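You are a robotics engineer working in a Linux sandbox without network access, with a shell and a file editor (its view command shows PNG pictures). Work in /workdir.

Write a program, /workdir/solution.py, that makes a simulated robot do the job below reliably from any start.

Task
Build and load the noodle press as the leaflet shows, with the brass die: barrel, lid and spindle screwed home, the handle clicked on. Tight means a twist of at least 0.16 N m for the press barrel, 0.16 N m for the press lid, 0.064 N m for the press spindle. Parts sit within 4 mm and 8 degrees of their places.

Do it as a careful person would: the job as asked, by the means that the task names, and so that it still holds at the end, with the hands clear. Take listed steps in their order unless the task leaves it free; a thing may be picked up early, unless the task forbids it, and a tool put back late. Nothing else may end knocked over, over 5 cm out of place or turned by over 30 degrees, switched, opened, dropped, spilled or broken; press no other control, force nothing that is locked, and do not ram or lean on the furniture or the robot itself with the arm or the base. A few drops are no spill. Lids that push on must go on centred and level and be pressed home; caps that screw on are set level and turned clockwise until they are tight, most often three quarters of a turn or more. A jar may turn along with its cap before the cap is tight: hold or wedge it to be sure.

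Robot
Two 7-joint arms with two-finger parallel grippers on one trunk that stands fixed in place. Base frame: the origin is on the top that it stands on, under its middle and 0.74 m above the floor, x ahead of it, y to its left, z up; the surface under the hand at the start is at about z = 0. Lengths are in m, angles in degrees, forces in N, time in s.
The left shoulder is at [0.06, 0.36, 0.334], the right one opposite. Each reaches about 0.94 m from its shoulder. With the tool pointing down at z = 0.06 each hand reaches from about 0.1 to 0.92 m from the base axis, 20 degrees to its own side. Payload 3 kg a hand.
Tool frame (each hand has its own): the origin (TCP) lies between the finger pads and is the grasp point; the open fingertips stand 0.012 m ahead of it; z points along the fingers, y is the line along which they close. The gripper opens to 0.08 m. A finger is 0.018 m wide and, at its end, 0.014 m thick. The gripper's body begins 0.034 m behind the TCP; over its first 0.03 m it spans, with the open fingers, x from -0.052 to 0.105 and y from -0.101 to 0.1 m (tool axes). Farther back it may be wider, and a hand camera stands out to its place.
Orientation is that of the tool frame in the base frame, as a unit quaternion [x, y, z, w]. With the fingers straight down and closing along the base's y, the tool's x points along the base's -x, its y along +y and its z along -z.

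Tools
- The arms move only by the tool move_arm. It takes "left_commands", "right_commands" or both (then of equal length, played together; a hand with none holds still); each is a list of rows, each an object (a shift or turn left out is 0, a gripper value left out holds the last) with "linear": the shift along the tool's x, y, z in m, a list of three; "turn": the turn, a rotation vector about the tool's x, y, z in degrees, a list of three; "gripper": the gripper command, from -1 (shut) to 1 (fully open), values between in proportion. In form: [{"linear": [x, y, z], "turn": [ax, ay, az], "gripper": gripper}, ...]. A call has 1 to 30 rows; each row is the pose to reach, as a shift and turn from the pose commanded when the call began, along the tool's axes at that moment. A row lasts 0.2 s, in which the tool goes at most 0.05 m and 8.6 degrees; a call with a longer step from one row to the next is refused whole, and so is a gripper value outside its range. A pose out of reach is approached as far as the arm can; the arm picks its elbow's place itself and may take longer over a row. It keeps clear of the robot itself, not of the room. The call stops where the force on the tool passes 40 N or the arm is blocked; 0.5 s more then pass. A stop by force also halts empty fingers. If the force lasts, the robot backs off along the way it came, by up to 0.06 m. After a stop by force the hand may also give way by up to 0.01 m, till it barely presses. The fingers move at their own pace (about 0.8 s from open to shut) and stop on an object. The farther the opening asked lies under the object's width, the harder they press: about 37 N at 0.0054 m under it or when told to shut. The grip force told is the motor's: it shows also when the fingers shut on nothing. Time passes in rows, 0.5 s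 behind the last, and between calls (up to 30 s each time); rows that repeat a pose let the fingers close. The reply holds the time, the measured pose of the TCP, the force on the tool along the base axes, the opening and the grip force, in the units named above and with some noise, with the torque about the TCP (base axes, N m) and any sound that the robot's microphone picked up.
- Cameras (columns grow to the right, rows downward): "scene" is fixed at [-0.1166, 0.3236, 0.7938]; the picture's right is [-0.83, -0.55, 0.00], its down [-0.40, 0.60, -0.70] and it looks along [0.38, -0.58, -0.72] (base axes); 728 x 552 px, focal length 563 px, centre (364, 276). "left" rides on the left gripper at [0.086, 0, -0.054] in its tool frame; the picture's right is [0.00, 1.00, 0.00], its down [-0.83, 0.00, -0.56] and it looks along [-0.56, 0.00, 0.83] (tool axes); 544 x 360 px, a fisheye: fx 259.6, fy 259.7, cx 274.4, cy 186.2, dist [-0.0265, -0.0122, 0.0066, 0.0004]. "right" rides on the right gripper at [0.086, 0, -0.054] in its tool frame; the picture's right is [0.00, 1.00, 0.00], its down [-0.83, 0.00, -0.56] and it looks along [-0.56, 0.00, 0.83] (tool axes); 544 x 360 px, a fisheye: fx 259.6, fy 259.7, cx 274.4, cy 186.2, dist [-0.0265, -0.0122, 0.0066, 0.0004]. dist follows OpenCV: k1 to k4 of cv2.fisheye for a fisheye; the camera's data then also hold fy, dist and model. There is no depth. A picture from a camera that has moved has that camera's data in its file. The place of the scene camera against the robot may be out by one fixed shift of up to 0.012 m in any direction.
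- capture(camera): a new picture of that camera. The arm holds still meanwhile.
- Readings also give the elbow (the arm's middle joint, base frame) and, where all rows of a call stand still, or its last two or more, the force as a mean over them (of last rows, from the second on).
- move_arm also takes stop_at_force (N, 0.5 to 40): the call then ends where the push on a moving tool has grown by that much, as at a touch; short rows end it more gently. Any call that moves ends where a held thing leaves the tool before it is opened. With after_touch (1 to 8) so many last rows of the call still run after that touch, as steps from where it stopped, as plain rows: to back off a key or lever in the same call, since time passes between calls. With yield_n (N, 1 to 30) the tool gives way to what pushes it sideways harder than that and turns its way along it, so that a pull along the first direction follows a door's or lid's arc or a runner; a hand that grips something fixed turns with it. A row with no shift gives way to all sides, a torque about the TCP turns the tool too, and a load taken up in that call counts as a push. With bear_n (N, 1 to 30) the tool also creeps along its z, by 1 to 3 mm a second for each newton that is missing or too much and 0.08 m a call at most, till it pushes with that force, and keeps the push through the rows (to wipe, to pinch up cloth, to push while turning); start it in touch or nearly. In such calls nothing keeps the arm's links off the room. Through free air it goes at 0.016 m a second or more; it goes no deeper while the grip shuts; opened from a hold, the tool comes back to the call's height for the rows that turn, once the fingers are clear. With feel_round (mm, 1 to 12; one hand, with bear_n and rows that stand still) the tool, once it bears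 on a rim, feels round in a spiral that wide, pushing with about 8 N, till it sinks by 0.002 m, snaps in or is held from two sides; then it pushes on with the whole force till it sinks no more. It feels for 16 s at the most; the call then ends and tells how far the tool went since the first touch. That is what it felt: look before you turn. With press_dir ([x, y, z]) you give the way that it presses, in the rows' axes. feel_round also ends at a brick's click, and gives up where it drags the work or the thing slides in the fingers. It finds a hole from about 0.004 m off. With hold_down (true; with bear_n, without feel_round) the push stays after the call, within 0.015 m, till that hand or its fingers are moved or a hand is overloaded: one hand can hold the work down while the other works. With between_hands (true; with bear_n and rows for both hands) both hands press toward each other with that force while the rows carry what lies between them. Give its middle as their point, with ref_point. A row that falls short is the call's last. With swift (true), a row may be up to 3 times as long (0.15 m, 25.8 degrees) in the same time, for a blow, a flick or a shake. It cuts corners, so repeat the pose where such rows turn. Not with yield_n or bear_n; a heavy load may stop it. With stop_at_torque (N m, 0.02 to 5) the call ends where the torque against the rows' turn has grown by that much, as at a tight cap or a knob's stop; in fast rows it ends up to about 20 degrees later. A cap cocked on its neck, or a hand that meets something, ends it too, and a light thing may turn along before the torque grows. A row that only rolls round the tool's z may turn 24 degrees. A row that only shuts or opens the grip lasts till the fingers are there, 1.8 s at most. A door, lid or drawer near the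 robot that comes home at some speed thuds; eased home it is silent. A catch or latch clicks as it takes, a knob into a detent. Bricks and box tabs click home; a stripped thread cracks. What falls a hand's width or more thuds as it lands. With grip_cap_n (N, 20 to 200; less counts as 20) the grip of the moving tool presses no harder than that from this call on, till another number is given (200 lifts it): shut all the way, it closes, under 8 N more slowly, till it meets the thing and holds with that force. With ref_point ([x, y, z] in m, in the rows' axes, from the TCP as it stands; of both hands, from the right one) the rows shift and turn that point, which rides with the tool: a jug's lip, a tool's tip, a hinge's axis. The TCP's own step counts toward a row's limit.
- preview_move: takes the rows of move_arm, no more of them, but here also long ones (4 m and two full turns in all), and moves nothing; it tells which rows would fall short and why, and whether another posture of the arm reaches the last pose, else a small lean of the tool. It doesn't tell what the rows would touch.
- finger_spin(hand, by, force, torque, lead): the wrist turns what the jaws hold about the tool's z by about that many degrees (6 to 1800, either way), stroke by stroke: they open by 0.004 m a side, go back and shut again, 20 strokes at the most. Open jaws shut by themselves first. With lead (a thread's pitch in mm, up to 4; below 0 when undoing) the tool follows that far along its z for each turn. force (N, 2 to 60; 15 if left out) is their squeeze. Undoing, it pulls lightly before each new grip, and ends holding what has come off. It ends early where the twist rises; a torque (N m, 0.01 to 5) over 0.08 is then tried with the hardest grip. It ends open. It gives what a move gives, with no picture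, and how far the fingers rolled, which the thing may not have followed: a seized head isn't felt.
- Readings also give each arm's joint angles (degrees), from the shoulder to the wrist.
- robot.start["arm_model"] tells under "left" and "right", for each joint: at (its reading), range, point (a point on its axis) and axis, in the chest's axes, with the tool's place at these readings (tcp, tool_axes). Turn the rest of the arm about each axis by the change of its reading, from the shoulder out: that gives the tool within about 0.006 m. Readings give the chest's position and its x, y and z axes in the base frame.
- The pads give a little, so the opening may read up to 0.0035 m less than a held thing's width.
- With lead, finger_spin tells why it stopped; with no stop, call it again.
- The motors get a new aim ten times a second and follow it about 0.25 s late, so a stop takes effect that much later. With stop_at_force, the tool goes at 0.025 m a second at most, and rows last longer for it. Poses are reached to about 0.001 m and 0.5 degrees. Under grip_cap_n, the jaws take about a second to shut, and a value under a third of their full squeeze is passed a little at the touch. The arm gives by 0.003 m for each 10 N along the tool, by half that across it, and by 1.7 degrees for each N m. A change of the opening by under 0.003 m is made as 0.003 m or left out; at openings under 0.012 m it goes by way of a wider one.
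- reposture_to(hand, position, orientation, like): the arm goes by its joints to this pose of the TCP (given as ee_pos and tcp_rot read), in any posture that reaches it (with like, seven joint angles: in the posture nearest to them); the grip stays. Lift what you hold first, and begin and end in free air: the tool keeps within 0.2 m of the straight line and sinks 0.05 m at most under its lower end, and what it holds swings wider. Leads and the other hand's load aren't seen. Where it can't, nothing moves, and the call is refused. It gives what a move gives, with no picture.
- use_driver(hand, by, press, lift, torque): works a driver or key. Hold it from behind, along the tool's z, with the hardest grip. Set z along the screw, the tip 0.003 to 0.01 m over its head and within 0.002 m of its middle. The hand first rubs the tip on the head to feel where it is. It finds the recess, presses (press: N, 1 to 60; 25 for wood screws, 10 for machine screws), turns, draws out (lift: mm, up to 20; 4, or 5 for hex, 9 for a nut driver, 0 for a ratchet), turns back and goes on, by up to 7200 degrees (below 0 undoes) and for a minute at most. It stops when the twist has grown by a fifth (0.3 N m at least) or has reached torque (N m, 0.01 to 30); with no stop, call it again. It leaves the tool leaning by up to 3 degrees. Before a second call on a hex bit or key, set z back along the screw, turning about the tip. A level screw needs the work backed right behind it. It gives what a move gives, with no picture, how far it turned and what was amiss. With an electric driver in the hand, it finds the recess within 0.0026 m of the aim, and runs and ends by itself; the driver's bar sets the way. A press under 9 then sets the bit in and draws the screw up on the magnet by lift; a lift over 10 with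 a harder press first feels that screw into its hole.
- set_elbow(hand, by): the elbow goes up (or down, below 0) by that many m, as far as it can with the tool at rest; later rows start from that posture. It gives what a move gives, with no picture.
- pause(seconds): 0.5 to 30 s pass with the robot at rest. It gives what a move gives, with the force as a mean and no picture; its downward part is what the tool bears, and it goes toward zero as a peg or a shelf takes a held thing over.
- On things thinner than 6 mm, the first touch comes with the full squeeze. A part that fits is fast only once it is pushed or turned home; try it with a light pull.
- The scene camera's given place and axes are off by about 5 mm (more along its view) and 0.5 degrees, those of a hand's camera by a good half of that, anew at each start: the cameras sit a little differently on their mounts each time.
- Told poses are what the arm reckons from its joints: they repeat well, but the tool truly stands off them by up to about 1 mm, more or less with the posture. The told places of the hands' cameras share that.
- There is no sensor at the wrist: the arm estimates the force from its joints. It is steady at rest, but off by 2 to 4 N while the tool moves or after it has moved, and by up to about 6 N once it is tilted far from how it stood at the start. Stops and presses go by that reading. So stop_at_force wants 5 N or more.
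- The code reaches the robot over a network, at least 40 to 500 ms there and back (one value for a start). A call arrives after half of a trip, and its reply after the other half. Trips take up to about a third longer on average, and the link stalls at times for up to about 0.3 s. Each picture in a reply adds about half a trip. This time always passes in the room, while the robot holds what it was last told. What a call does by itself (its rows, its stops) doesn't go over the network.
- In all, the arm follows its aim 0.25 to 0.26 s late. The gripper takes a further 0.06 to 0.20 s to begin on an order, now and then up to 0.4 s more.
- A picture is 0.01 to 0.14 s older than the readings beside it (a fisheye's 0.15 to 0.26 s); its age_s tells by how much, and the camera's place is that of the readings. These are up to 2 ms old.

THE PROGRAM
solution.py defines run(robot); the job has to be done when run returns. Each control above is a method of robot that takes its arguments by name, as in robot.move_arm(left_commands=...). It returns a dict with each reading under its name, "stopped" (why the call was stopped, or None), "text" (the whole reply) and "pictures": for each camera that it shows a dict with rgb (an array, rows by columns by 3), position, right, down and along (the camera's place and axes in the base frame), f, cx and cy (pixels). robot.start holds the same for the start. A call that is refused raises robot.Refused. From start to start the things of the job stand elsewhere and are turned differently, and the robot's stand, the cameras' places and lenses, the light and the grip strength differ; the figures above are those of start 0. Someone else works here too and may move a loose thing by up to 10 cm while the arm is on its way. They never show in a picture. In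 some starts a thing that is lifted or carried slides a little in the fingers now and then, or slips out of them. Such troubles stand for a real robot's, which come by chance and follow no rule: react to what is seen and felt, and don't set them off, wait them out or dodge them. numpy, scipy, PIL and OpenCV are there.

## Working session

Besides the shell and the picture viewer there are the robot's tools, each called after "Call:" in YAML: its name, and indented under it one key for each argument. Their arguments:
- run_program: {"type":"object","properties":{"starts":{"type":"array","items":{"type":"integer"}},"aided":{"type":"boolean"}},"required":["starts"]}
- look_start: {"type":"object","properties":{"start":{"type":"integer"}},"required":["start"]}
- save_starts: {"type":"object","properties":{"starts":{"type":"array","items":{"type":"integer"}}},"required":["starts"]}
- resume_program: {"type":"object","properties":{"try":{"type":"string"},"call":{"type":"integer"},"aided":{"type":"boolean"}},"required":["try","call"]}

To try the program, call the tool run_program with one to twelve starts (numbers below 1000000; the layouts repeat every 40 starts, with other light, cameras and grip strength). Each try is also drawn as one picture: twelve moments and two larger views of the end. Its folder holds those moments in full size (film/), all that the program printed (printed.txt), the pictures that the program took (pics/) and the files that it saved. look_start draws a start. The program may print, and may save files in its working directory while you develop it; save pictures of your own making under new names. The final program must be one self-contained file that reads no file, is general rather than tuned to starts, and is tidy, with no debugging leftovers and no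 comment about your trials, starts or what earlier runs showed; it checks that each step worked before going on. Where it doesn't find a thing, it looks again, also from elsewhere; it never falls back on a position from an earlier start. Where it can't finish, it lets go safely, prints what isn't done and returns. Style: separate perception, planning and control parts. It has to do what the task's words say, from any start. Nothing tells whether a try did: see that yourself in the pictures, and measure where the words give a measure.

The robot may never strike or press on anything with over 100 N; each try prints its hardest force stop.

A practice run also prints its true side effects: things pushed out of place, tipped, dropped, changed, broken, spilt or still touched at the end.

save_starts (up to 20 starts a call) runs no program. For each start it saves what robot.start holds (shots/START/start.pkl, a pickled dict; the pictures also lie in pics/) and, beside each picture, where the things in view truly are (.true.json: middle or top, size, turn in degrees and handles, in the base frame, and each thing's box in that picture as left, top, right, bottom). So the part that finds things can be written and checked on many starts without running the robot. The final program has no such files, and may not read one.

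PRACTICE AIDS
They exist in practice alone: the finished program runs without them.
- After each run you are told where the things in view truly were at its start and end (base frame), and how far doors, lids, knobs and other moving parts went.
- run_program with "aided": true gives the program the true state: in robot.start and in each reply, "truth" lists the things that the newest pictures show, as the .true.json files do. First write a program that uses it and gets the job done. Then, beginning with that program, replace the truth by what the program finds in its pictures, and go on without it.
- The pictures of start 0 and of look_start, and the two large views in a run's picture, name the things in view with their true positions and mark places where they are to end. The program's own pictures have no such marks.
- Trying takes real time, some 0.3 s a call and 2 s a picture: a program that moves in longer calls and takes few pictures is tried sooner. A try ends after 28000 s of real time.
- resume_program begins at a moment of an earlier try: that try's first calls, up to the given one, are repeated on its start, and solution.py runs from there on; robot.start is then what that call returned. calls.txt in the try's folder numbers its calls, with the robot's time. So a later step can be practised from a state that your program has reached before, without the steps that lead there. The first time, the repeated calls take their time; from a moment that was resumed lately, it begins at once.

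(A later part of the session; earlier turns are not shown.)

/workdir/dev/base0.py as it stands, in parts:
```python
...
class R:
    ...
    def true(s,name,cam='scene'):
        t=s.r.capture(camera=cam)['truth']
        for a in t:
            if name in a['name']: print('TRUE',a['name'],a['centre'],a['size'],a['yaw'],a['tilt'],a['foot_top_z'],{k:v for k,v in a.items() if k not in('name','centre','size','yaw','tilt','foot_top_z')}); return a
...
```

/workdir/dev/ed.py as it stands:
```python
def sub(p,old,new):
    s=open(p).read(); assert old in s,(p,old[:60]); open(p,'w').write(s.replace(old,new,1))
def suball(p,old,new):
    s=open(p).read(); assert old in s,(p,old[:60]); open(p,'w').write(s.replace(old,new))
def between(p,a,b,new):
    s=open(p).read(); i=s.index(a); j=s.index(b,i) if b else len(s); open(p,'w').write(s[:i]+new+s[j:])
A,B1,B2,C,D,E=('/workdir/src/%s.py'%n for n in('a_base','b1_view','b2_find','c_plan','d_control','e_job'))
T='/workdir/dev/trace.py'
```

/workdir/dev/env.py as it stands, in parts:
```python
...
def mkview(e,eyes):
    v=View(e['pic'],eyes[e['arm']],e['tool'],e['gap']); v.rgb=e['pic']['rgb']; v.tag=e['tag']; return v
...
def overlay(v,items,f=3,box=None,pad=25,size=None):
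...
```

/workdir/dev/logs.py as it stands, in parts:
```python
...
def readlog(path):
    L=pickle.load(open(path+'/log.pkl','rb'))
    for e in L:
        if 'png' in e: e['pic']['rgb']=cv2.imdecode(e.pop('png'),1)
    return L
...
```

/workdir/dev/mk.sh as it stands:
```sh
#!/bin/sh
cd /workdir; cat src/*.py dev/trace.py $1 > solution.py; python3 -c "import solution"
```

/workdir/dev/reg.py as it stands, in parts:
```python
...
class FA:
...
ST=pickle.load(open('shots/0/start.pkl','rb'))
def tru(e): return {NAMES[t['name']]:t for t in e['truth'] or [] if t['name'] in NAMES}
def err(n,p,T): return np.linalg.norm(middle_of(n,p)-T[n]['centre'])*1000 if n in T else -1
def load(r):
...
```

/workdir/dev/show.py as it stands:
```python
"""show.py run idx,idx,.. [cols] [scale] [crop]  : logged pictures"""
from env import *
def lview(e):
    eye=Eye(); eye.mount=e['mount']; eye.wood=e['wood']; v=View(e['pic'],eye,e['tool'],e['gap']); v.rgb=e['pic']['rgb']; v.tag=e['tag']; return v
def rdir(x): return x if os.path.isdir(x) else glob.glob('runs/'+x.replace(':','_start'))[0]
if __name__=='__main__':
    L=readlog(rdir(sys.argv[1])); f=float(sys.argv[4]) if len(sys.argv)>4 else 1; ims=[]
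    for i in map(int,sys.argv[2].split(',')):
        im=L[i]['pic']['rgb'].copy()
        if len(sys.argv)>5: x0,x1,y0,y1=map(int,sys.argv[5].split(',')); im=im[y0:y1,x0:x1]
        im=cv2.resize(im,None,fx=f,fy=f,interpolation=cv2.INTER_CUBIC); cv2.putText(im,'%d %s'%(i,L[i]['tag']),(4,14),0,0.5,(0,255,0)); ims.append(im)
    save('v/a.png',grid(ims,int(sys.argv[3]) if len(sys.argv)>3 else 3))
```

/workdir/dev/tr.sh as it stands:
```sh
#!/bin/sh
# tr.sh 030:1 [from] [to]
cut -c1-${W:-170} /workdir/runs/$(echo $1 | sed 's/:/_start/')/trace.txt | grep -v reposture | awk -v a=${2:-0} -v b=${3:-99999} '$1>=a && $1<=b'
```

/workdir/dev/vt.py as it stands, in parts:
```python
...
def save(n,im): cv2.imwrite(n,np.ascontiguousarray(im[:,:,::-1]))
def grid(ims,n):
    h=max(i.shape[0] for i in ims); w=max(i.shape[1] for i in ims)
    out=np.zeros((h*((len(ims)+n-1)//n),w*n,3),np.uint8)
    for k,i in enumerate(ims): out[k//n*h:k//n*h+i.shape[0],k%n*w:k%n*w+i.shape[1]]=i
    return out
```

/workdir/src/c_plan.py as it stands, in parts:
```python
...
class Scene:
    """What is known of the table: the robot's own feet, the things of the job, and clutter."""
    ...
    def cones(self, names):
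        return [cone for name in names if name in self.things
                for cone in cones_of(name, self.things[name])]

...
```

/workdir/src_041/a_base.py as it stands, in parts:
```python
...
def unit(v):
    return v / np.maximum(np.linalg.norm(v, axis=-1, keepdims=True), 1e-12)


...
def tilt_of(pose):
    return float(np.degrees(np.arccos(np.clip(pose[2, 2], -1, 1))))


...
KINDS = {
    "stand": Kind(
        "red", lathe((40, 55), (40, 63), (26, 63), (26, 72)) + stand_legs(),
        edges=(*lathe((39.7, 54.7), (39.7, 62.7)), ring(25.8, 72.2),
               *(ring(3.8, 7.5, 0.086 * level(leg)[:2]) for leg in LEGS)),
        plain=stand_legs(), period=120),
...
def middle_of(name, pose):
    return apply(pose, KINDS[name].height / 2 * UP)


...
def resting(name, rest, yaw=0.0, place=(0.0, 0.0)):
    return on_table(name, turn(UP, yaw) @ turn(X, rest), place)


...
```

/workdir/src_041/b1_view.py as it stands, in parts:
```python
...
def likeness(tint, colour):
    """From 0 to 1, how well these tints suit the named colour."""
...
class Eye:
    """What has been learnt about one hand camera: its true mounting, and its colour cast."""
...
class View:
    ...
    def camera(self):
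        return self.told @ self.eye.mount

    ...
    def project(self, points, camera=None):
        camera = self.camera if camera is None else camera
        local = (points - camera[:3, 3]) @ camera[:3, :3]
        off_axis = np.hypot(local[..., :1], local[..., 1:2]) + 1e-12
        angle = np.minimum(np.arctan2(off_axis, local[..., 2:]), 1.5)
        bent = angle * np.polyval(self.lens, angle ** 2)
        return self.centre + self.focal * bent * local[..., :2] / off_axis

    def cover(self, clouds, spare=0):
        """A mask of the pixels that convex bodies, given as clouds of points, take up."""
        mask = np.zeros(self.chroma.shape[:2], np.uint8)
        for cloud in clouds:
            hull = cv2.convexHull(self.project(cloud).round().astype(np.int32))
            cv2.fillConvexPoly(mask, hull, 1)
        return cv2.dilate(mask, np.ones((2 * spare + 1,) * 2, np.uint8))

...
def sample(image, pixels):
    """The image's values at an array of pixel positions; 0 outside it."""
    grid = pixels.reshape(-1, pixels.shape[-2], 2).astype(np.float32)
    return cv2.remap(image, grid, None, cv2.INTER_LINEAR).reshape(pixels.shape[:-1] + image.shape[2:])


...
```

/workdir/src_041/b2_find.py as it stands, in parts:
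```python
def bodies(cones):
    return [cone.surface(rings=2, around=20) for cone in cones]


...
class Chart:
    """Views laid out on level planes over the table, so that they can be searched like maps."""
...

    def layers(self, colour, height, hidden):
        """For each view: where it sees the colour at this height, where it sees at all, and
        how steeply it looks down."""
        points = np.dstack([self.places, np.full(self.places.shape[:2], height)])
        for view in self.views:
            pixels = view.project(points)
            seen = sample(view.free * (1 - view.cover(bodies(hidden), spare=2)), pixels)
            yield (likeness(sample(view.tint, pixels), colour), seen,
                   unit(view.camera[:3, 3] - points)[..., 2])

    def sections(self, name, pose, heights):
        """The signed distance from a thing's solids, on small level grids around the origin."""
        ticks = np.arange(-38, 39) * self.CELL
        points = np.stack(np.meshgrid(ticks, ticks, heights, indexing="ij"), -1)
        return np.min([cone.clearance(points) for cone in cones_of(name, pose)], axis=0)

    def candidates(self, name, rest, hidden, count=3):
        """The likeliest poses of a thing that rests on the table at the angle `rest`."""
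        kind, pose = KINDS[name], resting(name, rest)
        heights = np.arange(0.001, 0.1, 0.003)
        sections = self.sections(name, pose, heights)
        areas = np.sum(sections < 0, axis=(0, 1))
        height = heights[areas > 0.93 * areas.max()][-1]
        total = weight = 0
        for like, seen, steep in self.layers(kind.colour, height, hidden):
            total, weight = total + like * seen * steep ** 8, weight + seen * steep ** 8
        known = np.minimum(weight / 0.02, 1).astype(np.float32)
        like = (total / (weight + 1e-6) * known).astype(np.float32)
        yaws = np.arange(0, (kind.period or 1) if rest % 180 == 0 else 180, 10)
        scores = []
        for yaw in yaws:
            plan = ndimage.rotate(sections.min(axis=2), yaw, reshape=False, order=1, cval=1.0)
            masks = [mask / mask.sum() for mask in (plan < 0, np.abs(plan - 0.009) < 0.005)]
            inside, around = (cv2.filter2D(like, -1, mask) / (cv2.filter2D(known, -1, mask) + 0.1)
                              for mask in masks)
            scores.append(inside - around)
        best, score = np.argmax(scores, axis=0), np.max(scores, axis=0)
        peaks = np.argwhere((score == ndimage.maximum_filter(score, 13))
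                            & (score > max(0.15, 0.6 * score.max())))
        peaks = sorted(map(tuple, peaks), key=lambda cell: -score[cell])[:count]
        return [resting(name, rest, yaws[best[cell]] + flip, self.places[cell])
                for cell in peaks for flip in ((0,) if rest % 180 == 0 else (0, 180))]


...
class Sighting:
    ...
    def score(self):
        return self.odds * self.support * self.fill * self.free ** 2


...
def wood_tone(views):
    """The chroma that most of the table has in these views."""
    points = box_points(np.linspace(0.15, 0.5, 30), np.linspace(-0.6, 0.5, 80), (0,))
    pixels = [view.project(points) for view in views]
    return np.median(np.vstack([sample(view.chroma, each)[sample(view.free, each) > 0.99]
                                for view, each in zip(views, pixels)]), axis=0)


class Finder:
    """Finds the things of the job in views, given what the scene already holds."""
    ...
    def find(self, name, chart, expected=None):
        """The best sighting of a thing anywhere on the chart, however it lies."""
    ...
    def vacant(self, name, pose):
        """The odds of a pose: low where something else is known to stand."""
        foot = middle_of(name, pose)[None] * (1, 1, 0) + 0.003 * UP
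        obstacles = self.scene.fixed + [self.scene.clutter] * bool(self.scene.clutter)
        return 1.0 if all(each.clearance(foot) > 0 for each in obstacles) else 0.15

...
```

```bash
cd /workdir; W=190 dev/tr.sh 044:14 0 1100 | grep -v -E "elbow|finger_spin|spin (left|right)" | cut -c1-185 | head -90
```

```text
 136.7  press [308.5, -210.0, 0.0] [1.1, -2.1, -0.3] [-2.3, 0.5, -3.5]
 136.7 FIT die
 136.7  plan die right press lean 15->15 open 0.062 cost 1.8 cpu 0.5
 158.8  see 18 die 0.81 True err [-1.2, 0.1, 0.0] tilt 0/0
 169.9  gripped 19 0.64/1.00 moved [0.2, 0.0, 0.0] 0.0 deg err [-1.1, 0.9, 0.0] tilt 0/0 gap 0.0428 
 172.0    move_arm stopped in row 5 (right hand): the held thing left the tool; the commanded   
 175.5 TROUBLE the die slipped out of the fingers
 175.5 RECOVER die [0.231, 0.144, 0.059]
 200.6  see 21 die 0.79 True err [-1.4, 0.8, 0.0] tilt 0/0
 200.6  plan die right press lean 15->15 open 0.062 cost 1.8 cpu 0.5
 206.9  see 22 die 0.75 True err [-1.4, -0.2, 0.0] tilt 0/0
 216.8  gripped 23 0.69/1.00 moved [0.2, 0.0, 0.1] 0.0 deg err [-1.2, 0.1, 0.0] tilt 0/0 gap 0.0430 
 226.8  slide 24 0.63 [0.1, 0.0, 0.2] 0.4 deg err [1.5, 0.7, -0.5] tilt 0/0 (before err [1.6, 0.8, -0.3] tilt 0/0)
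 233.2   feel True to 0.0813 at [309.3, -209.9, 90.1] part z 0.0698 [5.3, 1.1, -1.6]
 267.5   feel False to 0.0900 at [309.7, -210.8, 94.0]  [-1.8, 4.9, 8.2]
 270.5  on_press 25 0.76/0.97 moved [0.0, 0.0, -1.1] 0.0 deg err [-1.5, -0.0, 1.1] tilt 0/0 gap 0.0559 
 270.5 FIT barrel
 270.5  plan barrel left table [0.398, -0.034, 0.03] tilt 93 lean 15->15 open 0.069 cost 3.9 cpu 1.0
 276.9  see 26 barrel 0.07 True err [-46.0, 29.3, -0.3] tilt 93/93
 276.9  plan barrel left press lean 30->63 open 0.069 cost 3.5 cpu 0.1
 282.9  see 27 barrel 0.03 False err [-49.6, 39.2, -0.3] tilt 93/93
 296.9  see 29 barrel 0.17 True err [5.0, 3.7, -0.3] tilt 93/93
 296.9  plan barrel NONE
 296.9  drag barrel left [192.8, -301.4, 73.8] [15.0, 26.0, 0.0] lean 35 cpu 1.1
 296.9    preview left hand would fall short: row 23, 24, 25, 26, 27, 28, 29, 30 (row 23: joint 7 at its end (1 is at the shoulder); short by 0.0 m and 109.0 degrees; another posture of
 296.9   no cross left [0.21, -0.3, 0.24] [34.0, 46.0, 43.0, 85.0, 20.0, 74.0, 68.0] -> [0.19, -0.3, 0.13] [71.0, 46.0, 0.0, 80.0, 31.0, 75.0, -132.0]
 306.4    preview left hand would fall short: row 22, 23, 24, 25, 26, 27, 28, 29, 30 (row 22: joint 7 at its end (1 is at the shoulder); short by 0.001 m and 118.0 degrees; another post
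 306.4   no cross left [0.19, -0.3, 0.4] [78.0, 22.0, 1.0, 79.0, -0.0, 80.0, 79.0] -> [0.19, -0.3, 0.13] [71.0, 46.0, 0.0, 80.0, 31.0, 75.0, -132.0]
 306.4 TROUBLE there is no free way for the left arm
 306.4 RECOVER barrel [0.193, -0.301, 0.4]
 323.9  see 31 barrel 0.36 True err [-1.7, -0.5, -0.3] tilt 93/93
 323.9  plan barrel NONE
 323.9  drag barrel left [186.1, -305.5, 73.8] [26.0, 15.0, 0.0] lean 35 cpu 1.1
 344.4   feel True to 0.0618 at [186.6, -306.2, 69.1]  [-1.9, 1.5, 2.4]
 349.4   wipe [212.1, -291.0, 67.6] [-2.1, 0.7, 1.9]
 363.6  see 33 barrel 0.37 True err [-1.9, -0.9, -0.3] tilt 93/93
 363.6  plan barrel NONE
 363.6  drag barrel left [198.0, -297.5, 73.2] [26.0, -15.0, 0.0] lean 20 cpu 1.1
 384.3   feel True to 0.0612 at [197.5, -297.8, 64.4]  [-1.3, 2.4, 2.8]
 389.3   wipe [222.9, -312.8, 54.7] [-1.2, 1.4, 1.8]
 402.1  see 35 barrel 0.35 True err [-1.9, -1.0, 0.7] tilt 93/93
 402.1  plan barrel NONE
 402.1  drag barrel left [189.9, -304.0, 73.8] [15.0, 26.0, 0.0] lean 35 cpu 1.1
 402.1    preview left hand would fall short: row 23, 24, 25, 26, 27, 28, 29, 30 (row 23: joint 7 at its end (1 is at the shoulder); short by 0.001 m and 108.0 degrees; another posture 
 402.1   no cross left [0.27, -0.31, 0.26] [60.0, 40.0, 5.0, 73.0, 29.0, 82.0, 61.0] -> [0.19, -0.3, 0.13] [71.0, 46.0, 0.0, 80.0, 32.0, 75.0, -132.0]
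 409.6    preview left hand would fall short: row 22, 23, 24, 25, 26, 27, 28, 29, 30 (row 22: joint 7 at its end (1 is at the shoulder); short by 0.001 m and 119.0 degrees; another post
 409.6   no cross left [0.19, -0.3, 0.4] [78.0, 22.0, 1.0, 78.0, -0.0, 80.0, 79.0] -> [0.19, -0.3, 0.13] [71.0, 46.0, 0.0, 80.0, 32.0, 75.0, -132.0]
 409.6 TROUBLE there is no free way for the left arm
 409.6 RECOVER barrel [0.19, -0.304, 0.4]
 427.9  see 37 barrel 0.37 True err [-2.1, -1.2, 0.7] tilt 93/93
 427.9  plan barrel NONE
 427.9  drag barrel left [189.8, -304.2, 73.8] [15.0, 26.0, 0.0] lean 35 cpu 1.0
 447.9   feel True to 0.0618 at [189.6, -304.5, 68.2]  [-0.6, 2.2, 1.7]
 453.0   wipe [205.6, -278.6, 67.1] [0.0, -0.7, 3.4]
 469.1  see 39 barrel 0.36 True err [-2.3, -0.3, 0.7] tilt 93/93
 469.1  plan barrel NONE
 469.1  drag barrel left [193.6, -290.8, 73.2] [26.0, -15.0, 0.0] lean 20 cpu 1.1
 488.6   feel True to 0.0612 at [192.9, -290.4, 68.8]  [-1.0, 2.2, 3.3]
 493.7   wipe [218.6, -306.0, 61.2] [-0.4, 2.6, 1.6]
 506.5  see 41 barrel 0.35 True err [-2.0, -1.5, 0.7] tilt 93/93
 506.5  plan barrel NONE
 506.5  drag barrel left [193.8, -292.1, 73.2] [26.0, -15.0, 0.0] lean 20 cpu 1.1
 526.1   feel True to 0.0612 at [193.9, -292.1, 68.9]  [-0.6, 3.0, 2.7]
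 531.1   wipe [220.4, -306.7, 60.4] [-0.1, 0.9, 1.4]
 543.9  see 43 barrel 0.34 True err [-1.5, -1.5, 0.7] tilt 93/93
 543.9  plan barrel NONE
 543.9  drag barrel left [194.3, -293.1, 73.2] [26.0, -15.0, 0.0] lean 20 cpu 1.2
 563.9   feel True to 0.0612 at [194.3, -292.5, 69.0]  [-0.8, 2.5, 2.5]
 569.0   wipe [220.2, -308.1, 60.6] [-1.5, 2.1, 1.6]
 581.7  see 45 barrel 0.37 True err [-2.3, -1.2, 0.7] tilt 93/93
 581.7  plan barrel NONE
 581.7  drag barrel left [194.5, -293.8, 73.2] [26.0, -15.0, 0.0] lean 20 cpu 1.2
 602.4   feel True to 0.0612 at [194.6, -295.0, 68.8]  [-0.9, 1.9, 3.1]
 607.4   wipe [220.8, -308.9, 60.7] [-1.5, 3.0, 2.4]
 620.2  see 47 barrel 0.37 True err [-2.5, -1.1, 0.7] tilt 93/93
 620.2  plan barrel NONE
 620.2  drag barrel left [195.3, -295.7, 73.2] [26.0, -15.0, 0.0] lean 20 cpu 1.1
 639.8   feel True to 0.0612 at [194.8, -296.1, 68.9]  [-1.1, 1.8, 2.8]
 644.9   wipe [221.0, -310.3, 59.7] [-1.2, 1.7, 0.6]
 657.7  see 49 barrel 0.37 True err [-2.6, -1.3, -0.3] tilt 93/93
 657.7 TROUBLE the barrel keeps turning up elsewhere
 657.7 RECOVER barrel [0.268, -0.307, 0.257]
 678.4  see 51 barrel 0.40 True err [-2.0, -1.4, -0.3] tilt 93/93
 678.4  plan barrel NONE
 678.4  drag barrel left [193.8, -303.5, 73.8] [15.0, 26.0, 0.0] lean 35 cpu 1.0
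 698.5   feel True to 0.0618 at [194.5, -304.3, 68.2]  [0.7, 1.4, 2.1]
 703.5   wipe [208.8, -278.1, 65.9] [-0.1, -0.3, 3.1]
 719.0  see 53 barrel 0.38 True err [-1.9, -1.2, 0.7] tilt 93/93
 719.0  plan barrel NONE
 719.0  drag barrel left [193.9, -292.8, 73.2] [26.0, -15.0, 0.0] lean 20 cpu 1.1
```

```bash
cd /workdir; python3 dev/show.py 044:15 0,1,2,3,64,66,67,69 4 0.75; cp v/a.png v/b.png;  python3 dev/show.py 044:14 26,27,28,29,32,33 3 0.9
```

```text
(no output)
```

View /workdir/v/b.png

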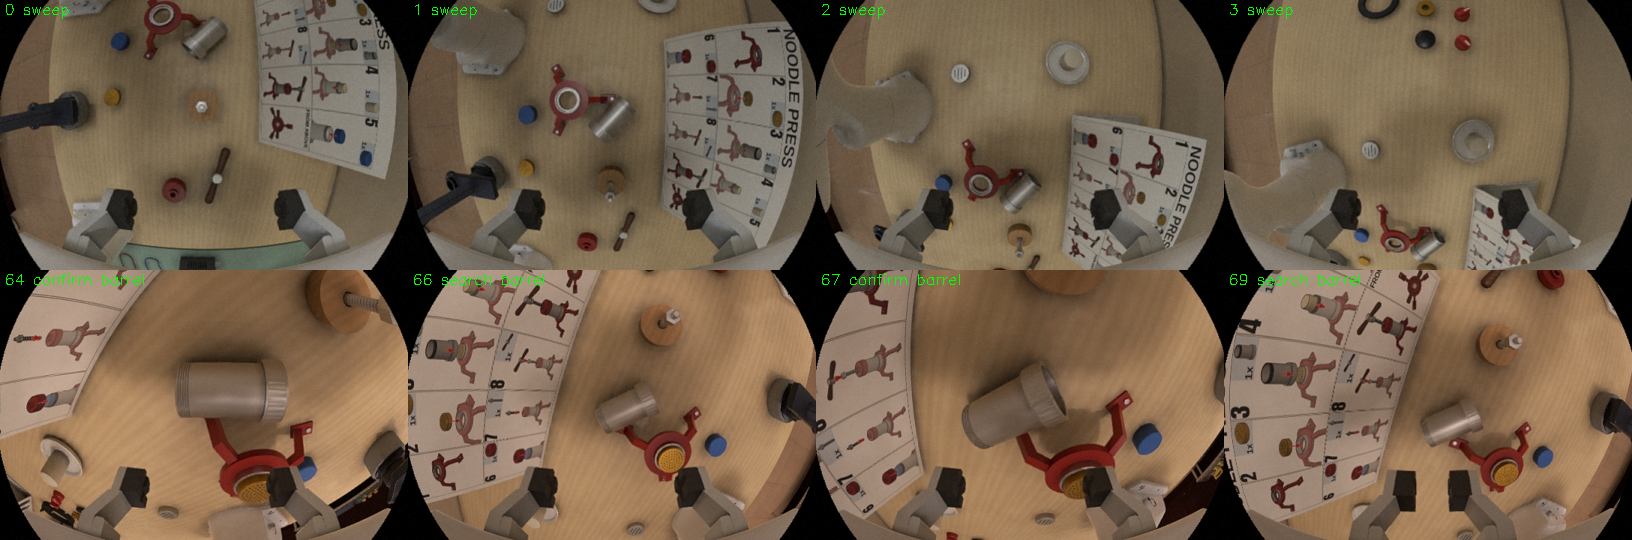

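View /workdir/v/a.png

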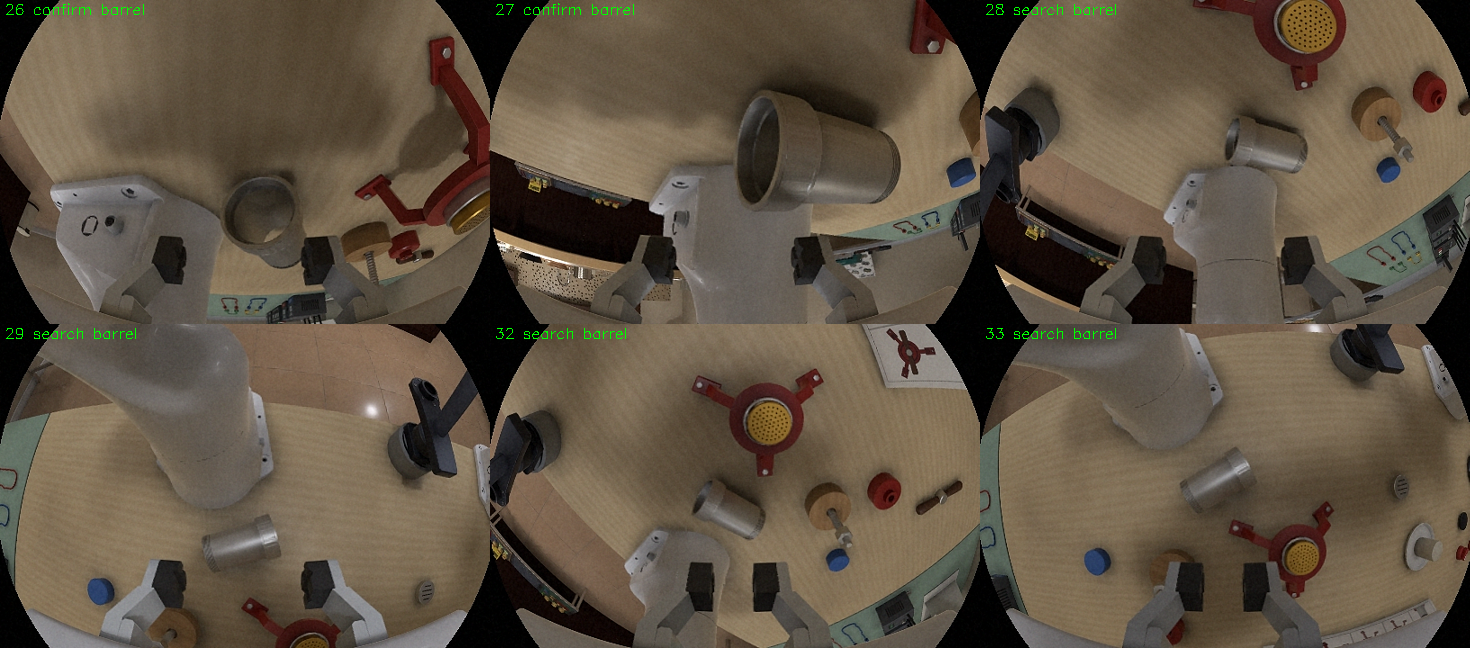

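```bash
cd /workdir; dev/mk.sh; cat dev/env.py | head -40; ls runs | awk -F_start '{a[$2]=a[$2]" "$1} END{for(k in a) print k":"a[k]}' | sort -n | cut -c1-100; cat > dev/r8.py <<'EOF'
"""r8.py run name: all survey candidates with their scores"""
from reg import *
r,name=sys.argv[1:3]
L=readlog(rdir(r)); eyes={a:Eye() for a in('left','right')}; V=[mkview(e,eyes) for e in L[:8]]
for a in eyes: eyes[a].wood=wood_tone([v for v,e in zip(V[:8],L) if e['arm']==a])
arms=[FA(ST,n) for n in eyes]; sc=Scene([a.kinematics.shoulder for a in arms]); F=Finder(sc); ch=Chart(V[:8]); T={}
for e in L[:8]: T.update(tru(e))
print([tru(e).get(name,{}).get('centre') for e in L[:8]])
for n in KINDS:
    if n==name:
        f=F.settle
        def g(*a,**k):
            s=f(*a,**k); print('  from',middle_of(n,a[1]).round(3),'%.0f'%tilt_of(a[1]),'to',middle_of(n,s.pose).round(3),'sup %.2f fill %.2f free %.2f = %.3f err %.0f'%(s.support,s.fill,s.free,s.score,err(n,s.pose,T))); return s
        F.settle=g
    s=F.find(n,ch); sc.things[n]=s.pose
    if n==name: break
EOF
python3 dev/r8.py 044:15 barrel
```

```text
import sys,glob,time,pickle,os
sys.path.insert(0,'/workdir/dev')
from logs import readlog,save,grid
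exec(''.join(open(f).read() for f in sorted(glob.glob('/workdir/src/*.py'))))
np.set_printoptions(precision=4,suppress=True,linewidth=170)
RUNS=sorted(glob.glob('runs/026_*')+glob.glob('runs/027_*'))
NAMES={'brass vermicelli die':'die','rice dough roll':'dough','press piston':'piston','press barrel':'barrel','press lid':'lid','press spindle':'spindle','press handle':'handle','dough saucer':'saucer','spindle block':'block','steel ribbon die':'ribbon','leaflet':'leaflet'}
HT=dict(die=.014,dough=.06,piston=.024,barrel=.092,lid=.037,spindle=.1,handle=.023,saucer=.014,block=.03,ribbon=.014,leaflet=.265)
def true_pose(n,t):
    R=turn(UP,t['yaw'])@turn(Y,t['tilt']) if t['tilt']>45 else turn(UP,t['yaw'])
    return frame(np.array(t['centre'])-R[:,2]*HT[n]/2,R)
def truth(es):
    T={}
    for e in es:
        for t in e['truth']:
            if t['name'] in NAMES: T[NAMES[t['name']]]=true_pose(NAMES[t['name']],t)
    if 'ribbon' in T: T['stand']=frame((T['ribbon'][0,3]+.05,T['ribbon'][1,3]-.24,0))
    return T
def mkview(e,eyes):
    v=View(e['pic'],eyes[e['arm']],e['tool'],e['gap']); v.rgb=e['pic']['rgb']; v.tag=e['tag']; return v
def set_wood(eyes,L):
    for a,eye in eyes.items():
        vs=[mkview(e,eyes) for e in L if e['tag']=='survey' and e['arm']==a]
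        G=box_points(np.linspace(.15,.5,30),np.linspace(-.6,.5,80),(0,))
        eye.wood=np.median(np.vstack([sample(v.chroma,v.project(G))[sample(v.free,v.project(G))>.99] for v in vs]),0)
def overlay(v,items,f=3,box=None,pad=25,size=None):
    im=cv2.resize(v.rgb,None,fx=f,fy=f,interpolation=cv2.INTER_CUBIC); allp=[]
    im=np.clip(im*(110/max(np.median(v.rgb),60)),0,255).astype(np.uint8)
    cs,_=cv2.findContours(cv2.resize(v.free,None,fx=f,fy=f).round().astype(np.uint8),cv2.RETR_LIST,cv2.CHAIN_APPROX_NONE); cv2.drawContours(im,cs,-1,(255,0,255),1)
    for j,(n,pose) in enumerate(items):
        E=Edges(v,n,pose,3); allp.append(E.pixels)
        for u,w in E.pixels: cv2.circle(im,(int(round((u+.5)*f-.5)),int(round((w+.5)*f-.5))),1,[(0,255,0),(0,255,255),(255,255,0)][j%3],-1)
    if size:
        c=(allp[0].mean(0) if len(allp[0]) else np.array([272,180]))*f; im=cv2.getRectSubPix(im,(size,size),tuple(map(float,c)))
    cv2.putText(im,v.tag,(3,13),0,.45,(255,255,255))
    return im
def prepared(r):
    L=readlog(r); eyes={a:Eye() for a in('left','right')}; set_wood(eyes,L); T=truth(L[:8]); S={}
    for a in eyes:
        vs=[mkview(e,eyes) for e in L if e['tag']=='stand' and e['arm']==a]
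0: 002 003 004 005 006 007 008 009 010 012 013 014 015 016 017 018 019 020 021 022 023 024 025 028 0
1: 026 029 030
2: 026 041
3: 027 030
4: 027 029 041
5: 027 041
6: 027 041
7: 027 032
8: 041
9: 027 032
10: 011 027 041
11: 027 041 042 043 044
12: 041 044
14: 027 044
15: 044
19: 027 030 031 032
[[0.347, 0.148, 0.027], [0.347, 0.148, 0.027], [0.347, 0.148, 0.027], [0.347, 0.148, 0.027], [0.347, 0.148, 0.027], [0.347, 0.148, 0.027], [0.347, 0.148, 0.027], [0.347, 0.148, 0.027]]
  from [ 0.739 -0.519  0.028] 93 to [ 0.749 -0.527  0.028] sup 0.17 fill 0.96 free 0.38 = 0.024 err 785
  from [ 0.739 -0.519  0.028] 93 to [ 0.75  -0.518  0.028] sup 0.17 fill 0.97 free 0.40 = 0.026 err 778
  from [0.04  0.    0.028] 93 to [0.04  0.001 0.028] sup 0.25 fill 0.74 free 0.69 = 0.089 err 340
  from [0.04  0.    0.028] 93 to [ 0.039 -0.002  0.028] sup 0.28 fill 0.74 free 0.69 = 0.096 err 342
  from [ 0.739 -0.603  0.028] 93 to [ 0.75  -0.604  0.028] sup 0.19 fill 0.92 free 0.16 = 0.004 err 853
  from [ 0.739 -0.603  0.028] 93 to [ 0.749 -0.603  0.028] sup 0.21 fill 0.92 free 0.16 = 0.005 err 852
  from [0.214 0.429 0.046] 0 to [0.202 0.434 0.046] sup 0.20 fill 0.43 free 0.97 = 0.083 err 321
  from [ 0.04  -0.003  0.046] 0 to [ 0.036 -0.003  0.046] sup 0.26 fill 0.50 free 0.52 = 0.035 err 346
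  from [0.343 0.684 0.046] 0 to [0.345 0.689 0.046] sup 0.18 fill 0.29 free 0.88 = 0.041 err 542
  from [ 0.553 -0.639  0.046] 180 to [ 0.556 -0.64   0.046] sup 0.26 fill 0.92 free 0.04 = 0.000 err 816
  from [ 0.466 -0.639  0.046] 180 to [ 0.463 -0.639  0.046] sup 0.20 fill 0.74 free 0.04 = 0.000 err 796
  from [0.085 0.009 0.046] 180 to [0.085 0.008 0.046] sup 0.23 fill 0.40 free 0.57 = 0.030 err 298
  from [0.202 0.434 0.046] 0 to [0.199 0.43  0.046] sup 0.19 fill 0.36 free 0.97 = 0.065 err 319
```

```bash
cd /workdir; cat >> dev/r8.py <<'EOF'
hid=sc.cones(o for o in sc.things if o!=name and KINDS[o].colour==KINDS[name].colour); ims=[]
for col,h in((KINDS[name].colour,.03),('wood',0.0)):
    total=weight=0
    for like,seen,steep in ch.layers(col,h,hid): total,weight=total+like*seen*steep**8,weight+seen*steep**8
    ims.append(np.dstack([(255*total/(weight+1e-6)*np.minimum(weight/.02,1)).astype(np.uint8)[::-1,::-1]]*3))
save('v/a.png',cv2.resize(grid(ims,1),None,fx=2,fy=2))
EOF
python3 dev/r8.py 044:15 barrel >/dev/null
```

```text
(no output)
```

View /workdir/v/a.png

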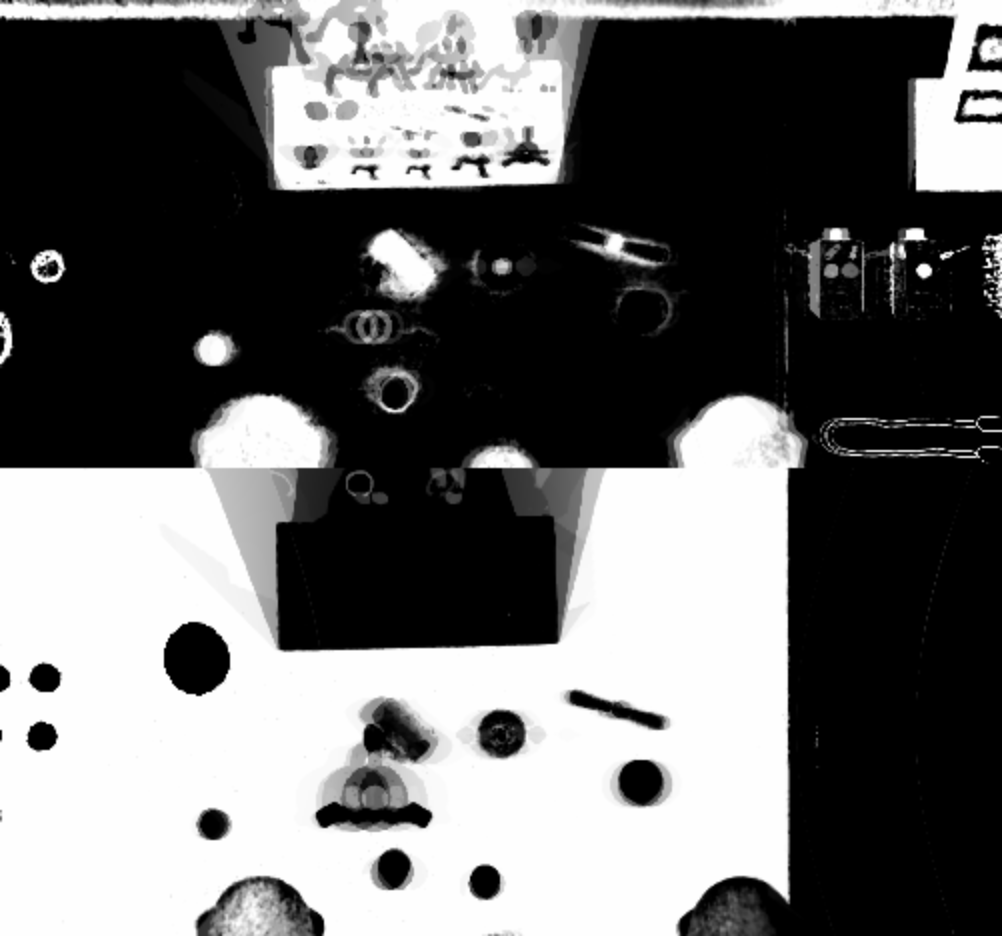

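```bash
cd /workdir; cat > /tmp/e1.py <<'EOF'
exec(open('/workdir/dev/ed.py').read())
between(B2, '''    def layers(self, colour, height, hidden):''', '''    def sections(''', '''    def layers(self, colour, height, hidden):
        """For each view: where it sees the colour at this height, where it sees at all, and
        how steeply it looks down."""
        points = np.dstack([self.places, np.full(self.places.shape[:2], height)])
        for view in self.views:
            pixels = view.project(points)
            seen = sample(view.free * (1 - view.cover(bodies(hidden), spare=2)), pixels)
            yield (likeness(sample(view.tint, pixels), colour), seen,
                   unit(view.camera[:3, 3] - points)[..., 2])

    def mosaic(self, colour, height, hidden):
        """Where the colour shows at this height, going by the steepest views, and where any
        view sees at all."""
        total = weight = 0
        for like, seen, steep in self.layers(colour, height, hidden):
            total, weight = total + like * seen * steep ** 8, weight + seen * steep ** 8
        known = np.minimum(weight / 0.02, 1).astype(np.float32)
        return (total / (weight + 1e-6) * known).astype(np.float32), known

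    @cached_property
    def openness(self):
        """How much of the table around each place is bare wood."""
        wood, known = (ndimage.uniform_filter(each, 41) for each in self.mosaic("wood", 0.0, ()))
        return (wood + 0.02) / (known + 0.04)

''')
between(B2, '''    def candidates(self, name, rest, hidden, count=3):''', '''        best, score = np.argmax''', '''    def candidates(self, name, rest, hidden, count=4):
        """The likeliest poses of a thing that rests on the table at the angle `rest`."""
        kind, pose = KINDS[name], resting(name, rest)
        heights = np.arange(0.001, 0.1, 0.003)
        sections = self.sections(name, pose, heights)
        areas = np.sum(sections < 0, axis=(0, 1))
        like, known = self.mosaic(kind.colour, heights[areas > 0.93 * areas.max()][-1], hidden)

        def share(mask):
            hits, seen = (cv2.filter2D(each, -1, mask / mask.sum(), borderType=cv2.BORDER_CONSTANT)
                          for each in (like, known))
            return hits / (seen + 0.1)

        yaws = np.arange(0, (kind.period or 1) if rest % 180 == 0 else 180, 10)
        plans = [ndimage.rotate(sections.min(axis=2), yaw, reshape=False, order=1, cval=1.0)
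                 for yaw in yaws]
        scores = np.array([share(plan < 0) - share(np.abs(plan - 0.009) < 0.005) for plan in plans])
        scores *= np.minimum(0.4 + 1.5 * self.openness, 1)
''')
sub(B2,'(score > max(0.15, 0.6 * score.max()))','(score > max(0.15, 0.5 * score.max()))')
EOF
grep -n "def between" -A8 dev/ed.py; python3 /tmp/e1.py; sed -n '/def candidates/,/^class Clutter/p' src/b2_find.py; cat > dev/r9.py <<'EOF'
"""r9.py part nparts runs..: survey margins: true score / best false score (rank of the true candidate)"""
from reg import *
for r in sys.argv[3:][int(sys.argv[1])::int(sys.argv[2])]:
    L=readlog(rdir(r)); eyes={a:Eye() for a in('left','right')}; V=[mkview(e,eyes) for e in L[:8]]
    for a in eyes: eyes[a].wood=wood_tone([v for v,e in zip(V[:8],L) if e['arm']==a])
    arms=[FA(ST,n) for n in eyes]; sc=Scene([a.kinematics.shoulder for a in arms]); F=Finder(sc); ch=Chart(V[:8]); T={}
    for e in L[:8]: T.update(tru(e))
    out='%-7s'%r; f=F.settle; t0=time.process_time()
    for n in KINDS:
        S=[]
        def g(*a,**k):
            s=f(*a,**k); S.append((err(n,s.pose,T),s.score*F.vacant(n,s.pose),round(tilt_of(s.pose)))); return s
        F.settle=g; s=F.find(n,ch); sc.things[n]=s.pose
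        if n=='stand': out+=' st %.2f'%s.score; continue
        good=[i for i,x in enumerate(S) if x[0]<8]
        out+=' |%s %.2f/%.2f r%s%s'%(n[:3],s.score,max([x[1] for x in S if x[0]>30],default=0),good[0] if good else '-','!%.0f'%err(n,s.pose,T) if err(n,s.pose,T)>6 else '')
    print(out,'%.0fs'%(time.process_time()-t0),flush=True)
EOF
R="028:0 030:1 041:2 030:3 041:4 041:5 041:6 032:7 041:8 032:9 041:10 044:11 044:12 044:14 044:15 032:19"; (python3 dev/r9.py 0 2 $R > /tmp/o0 & python3 dev/r9.py 1 2 $R > /tmp/o1; wait); cat /tmp/o0 /tmp/o1
```

```text
5:def between(p,a,b,new):
6-    s=open(p).read(); i=s.index(a); j=s.index(b,i) if b else len(s); open(p,'w').write(s[:i]+new+s[j:])
7-A,B1,B2,C,D,E=('/workdir/src/%s.py'%n for n in('a_base','b1_view','b2_find','c_plan','d_control','e_job'))
8-T='/workdir/dev/trace.py'
    def candidates(self, name, rest, hidden, count=4):
        """The likeliest poses of a thing that rests on the table at the angle `rest`."""
        kind, pose = KINDS[name], resting(name, rest)
        heights = np.arange(0.001, 0.1, 0.003)
        sections = self.sections(name, pose, heights)
        areas = np.sum(sections < 0, axis=(0, 1))
        like, known = self.mosaic(kind.colour, heights[areas > 0.93 * areas.max()][-1], hidden)

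        def share(mask):
            hits, seen = (cv2.filter2D(each, -1, mask / mask.sum(), borderType=cv2.BORDER_CONSTANT)
                          for each in (like, known))
            return hits / (seen + 0.1)

        yaws = np.arange(0, (kind.period or 1) if rest % 180 == 0 else 180, 10)
        plans = [ndimage.rotate(sections.min(axis=2), yaw, reshape=False, order=1, cval=1.0)
                 for yaw in yaws]
        scores = np.array([share(plan < 0) - share(np.abs(plan - 0.009) < 0.005) for plan in plans])
        scores *= np.minimum(0.4 + 1.5 * self.openness, 1)
        best, score = np.argmax(scores, axis=0), np.max(scores, axis=0)
        peaks = np.argwhere((score == ndimage.maximum_filter(score, 13))
                            & (score > max(0.15, 0.5 * score.max())))
        peaks = sorted(map(tuple, peaks), key=lambda cell: -score[cell])[:count]
        return [resting(name, rest, yaws[best[cell]] + flip, self.places[cell])
                for cell in peaks for flip in ((0,) if rest % 180 == 0 else (0, 180))]


class Clutter:
028:0   st 0.47 |sau 0.36/0.10 r0!7 |blo 0.52/0.00 r0!6 |die 0.52/0.36 r0 |bar 0.29/0.13 r2!7 |dou 0.37/0.06 r0!7 |pis 0.44/0.00 r0!6 |lid 0.55/0.08 r0 |spi 0.40/0.16 r8!6 |han 0.55/0.09 r0!7 19s
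041:2   st 0.42 |sau 0.45/0.14 r0 |blo 0.43/0.00 r0!6 |die 0.55/0.34 r1 |bar 0.35/0.20 r2 |dou 0.38/0.25 r0 |pis 0.55/0.00 r0 |lid 0.53/0.10 r0!7 |spi 0.40/0.37 r8 |han 0.64/0.08 r0!7 19s
041:4   st 0.54 |sau 0.66/0.15 r0 |blo 0.58/0.00 r0 |die 0.71/0.41 r0 |bar 0.48/0.09 r4 |dou 0.55/0.07 r0 |pis 0.73/0.00 r0 |lid 0.60/0.11 r0 |spi 0.42/0.13 r8 |han 0.65/0.11 r0 19s
041:6   st 0.46 |sau 0.63/0.11 r0 |blo 0.43/0.00 r0 |die 0.66/0.36 r0 |bar 0.31/0.13 r0 |dou 0.47/0.09 r0 |pis 0.53/0.00 r0 |lid 0.56/0.09 r0 |spi 0.46/0.05 r8 |han 0.48/0.06 r0 19s
041:8   st 0.35 |sau 0.67/0.12 r0!6 |blo 0.56/0.00 r0 |die 0.69/0.40 r0 |bar 0.33/0.15 r4 |dou 0.53/0.05 r0!6 |pis 0.59/0.00 r0 |lid 0.53/0.09 r0 |spi 0.46/0.20 r8 |han 0.66/0.09 r0 20s
041:10  st 0.35 |sau 0.58/0.27 r0!7 |blo 0.28/0.00 r0!7 |die 0.54/0.31 r0!7 |bar 0.30/0.13 r0 |dou 0.51/0.03 r0 |pis 0.45/0.00 r0!8 |lid 0.25/0.14 r0!7 |spi 0.27/0.17 r8!7 |han 0.43/0.05 r-!9 20s
044:12  st 0.43 |sau 0.67/0.12 r0 |blo 0.39/0.00 r0 |die 0.59/0.37 r0!7 |bar 0.42/0.05 r0 |dou 0.50/0.21 r0!6 |pis 0.46/0.00 r0 |lid 0.43/0.12 r0!7 |spi 0.36/0.33 r8 |han 0.54/0.09 r0 20s
044:15  st 0.40 |sau 0.82/0.13 r0 |blo 0.57/0.00 r0 |die 0.75/0.26 r0 |bar 0.41/0.10 r2 |dou 0.47/0.21 r0 |pis 0.67/0.00 r0 |lid 0.67/0.20 r0 |spi 0.55/0.35 r8 |han 0.71/0.11 r0 19s
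030:1   st 0.51 |sau 0.65/0.10 r0 |blo 0.47/0.00 r0 |die 0.72/0.28 r0 |bar 0.38/0.09 r0 |dou 0.46/0.04 r0 |pis 0.60/0.00 r0 |lid 0.49/0.08 r0 |spi 0.38/0.08 r8 |han 0.56/0.10 r0 20s
030:3   st 0.44 |sau 0.63/0.12 r0!6 |blo 0.49/0.00 r0 |die 0.70/0.34 r0 |bar 0.38/0.09 r0 |dou 0.60/0.09 r0 |pis 0.67/0.00 r0 |lid 0.42/0.11 r0 |spi 0.47/0.27 r8 |han 0.61/0.10 r0 20s
041:5   st 0.45 |sau 0.69/0.09 r0 |blo 0.46/0.00 r0 |die 0.64/0.42 r0 |bar 0.35/0.11 r0!6 |dou 0.60/0.10 r0 |pis 0.53/0.00 r0 |lid 0.50/0.08 r0!7 |spi 0.38/0.03 r8 |han 0.47/0.08 r0 19s
032:7   st 0.40 |sau 0.53/0.31 r0 |blo 0.41/0.00 r0 |die 0.65/0.32 r0 |bar 0.27/0.12 r0!6 |dou 0.51/0.06 r0 |pis 0.51/0.00 r0!6 |lid 0.43/0.08 r0 |spi 0.50/0.17 r8 |han 0.60/0.10 r0 19s
032:9   st 0.46 |sau 0.57/0.15 r0 |blo 0.34/0.00 r0 |die 0.66/0.35 r0!7 |bar 0.26/0.30 r0!404 |dou 0.34/0.05 r0 |pis 0.40/0.00 r0 |lid 0.51/0.15 r0!6 |spi 0.40/0.18 r8 |han 0.30/0.06 r0!6 20s
044:11  st 0.43 |sau 0.55/0.11 r0 |blo 0.54/0.00 r0 |die 0.72/0.35 r0 |bar 0.32/0.07 r2!6 |dou 0.52/0.11 r0 |pis 0.56/0.00 r0 |lid 0.56/0.13 r0 |spi 0.47/0.28 r8 |han 0.64/0.08 r0 21s
044:14  st 0.50 |sau 0.55/0.15 r0!7 |blo 0.51/0.00 r0 |die 0.68/0.41 r0!7 |bar 0.34/0.09 r0 |dou 0.41/0.06 r0!6 |pis 0.74/0.00 r0 |lid 0.59/0.10 r0 |spi 0.41/0.12 r8 |han 0.60/0.08 r0 18s
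032:19  st 0.36 |sau 0.77/0.13 r0 |blo 0.51/0.00 r0 |die 0.71/0.25 r0 |bar 0.36/0.09 r3 |dou 0.40/0.24 r0 |pis 0.71/0.00 r0 |lid 0.58/0.10 r0 |spi 0.47/0.32 r8 |han 0.56/0.08 r0 18s
```

```bash
cd /workdir; cat > dev/r10.py <<'EOF'
"""r10.py run:name ..: picture of the best false survey candidate"""
from reg import *
ims=[]
for a in sys.argv[1:]:
    r,name=a.rsplit(':',1)
    L=readlog(rdir(r)); eyes={a:Eye() for a in('left','right')}; V=[mkview(e,eyes) for e in L[:8]]
    for a in eyes: eyes[a].wood=wood_tone([v for v,e in zip(V[:8],L) if e['arm']==a])
    arms=[FA(ST,n) for n in eyes]; sc=Scene([a.kinematics.shoulder for a in arms]); F=Finder(sc); ch=Chart(V[:8]); T={}
    for e in L[:8]: T.update(tru(e))
    f=F.settle
    for n in KINDS:
        S=[]
        def g(*a,**k):
            s=f(*a,**k); S.append(s); return s
        F.settle=g; s=F.find(n,ch)
        if n==name: break
        sc.things[n]=s.pose
    s=max([s for s in S if err(n,s.pose,T)>30],key=lambda s:s.score*F.vacant(n,s.pose)); m=middle_of(n,s.pose)
    print(r,n,m,'tilt %.0f sup %.2f fill %.2f free %.2f'%(tilt_of(s.pose),s.support,s.fill,s.free))
    v=min(V,key=lambda v:np.linalg.norm(v.camera[:3,3]-m)); ims.append(overlay(v,[(n,s.pose)],3,size=300))
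save('v/a.png',grid(ims,4))
EOF
python3 dev/r10.py 032:9:barrel 041:2:barrel 041:2:spindle 044:12:spindle 041:2:dough 032:7:saucer 044:15:lid 041:5:die
```

```text
032:9 barrel [0.3546 0.4262 0.046 ] tilt 180 sup 0.36 fill 0.86 free 0.98
041:2 barrel [0.3859 0.7416 0.0277] tilt 93 sup 0.41 fill 0.97 free 0.70
041:2 spindle [0.7355 0.3704 0.0092] tilt 87 sup 0.42 fill 0.91 free 0.98
044:12 spindle [0.6925 0.6971 0.0092] tilt 87 sup 0.42 fill 0.92 free 0.92
041:2 dough [ 0.7536 -0.6862  0.02  ] tilt 90 sup 0.27 fill 0.96 free 0.98
032:7 saucer [0.277  0.7491 0.0065] tilt 0 sup 0.74 fill 0.50 free 0.92
044:15 lid [0.4275 0.7591 0.029 ] tilt 90 sup 0.42 fill 0.51 free 0.97
041:5 die [0.3878 0.4596 0.007 ] tilt 0 sup 0.74 fill 0.58 free 0.99
```

View /workdir/v/a.png

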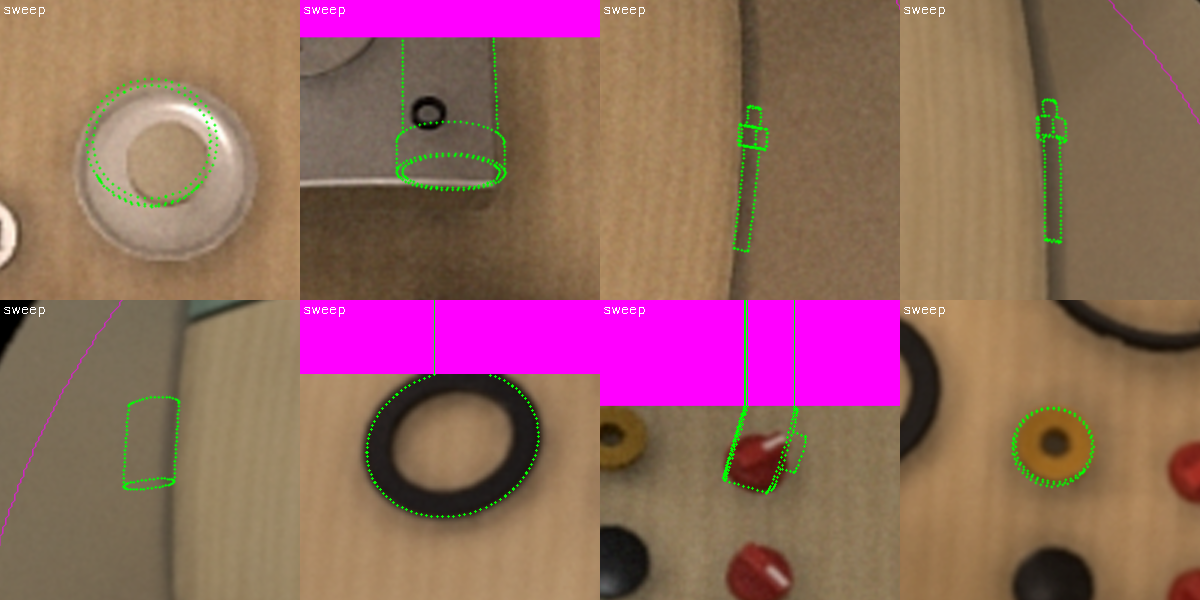

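```bash
cd /workdir; python3 - <<'EOF'
import json,glob,numpy as np
P={}
for f in glob.glob('shots/*/pics/*scene*.true.json')+glob.glob('shots/*/*scene*.true.json'):
    d=json.load(open(f)); d=d if isinstance(d,list) else d.get('things',d)
    for t in d:
        c=t.get('centre') or t.get('middle')
        if c: P.setdefault(t['name'],[]).append(c)
for k,v in P.items():
    v=np.array(v); print(k,len(v),v.min(0).round(2),v.max(0).round(2))
EOF
ls shots | tr '\n' ' '
```

```text
brass vermicelli die 20 [ 0.11 -0.27  0.01] [0.56 0.42 0.01]
rice dough roll 20 [0.28 0.07 0.03] [0.46 0.52 0.03]
press piston 20 [ 0.12 -0.52  0.01] [0.49 0.16 0.01]
press barrel 20 [ 0.15 -0.21  0.03] [0.48 0.28 0.03]
press lid 20 [ 0.12 -0.49  0.02] [0.48 0.22 0.02]
press spindle 20 [ 0.23 -0.39  0.06] [0.47 0.02 0.06]
press handle 20 [ 0.12 -0.59  0.01] [0.56 0.08 0.01]
leaflet 20 [ 0.55 -0.28  0.13] [0.66 0.24 0.13]
dough saucer 15 [0.35 0.07 0.01] [0.46 0.52 0.01]
spindle block 18 [ 0.24 -0.39  0.02] [0.47 0.02 0.02]
steel ribbon die 9 [0.21 0.03 0.01] [0.26 0.43 0.01]
gas knob 4 [0.42 0.43 0.01] [0.48 0.76 0.01]
inner cap 2 [0.34 0.64 0.01] [0.39 0.68 0.01]
0 1 10 11 12 13 14 15 16 17 18 19 2 3 4 5 6 7 8 9 
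```

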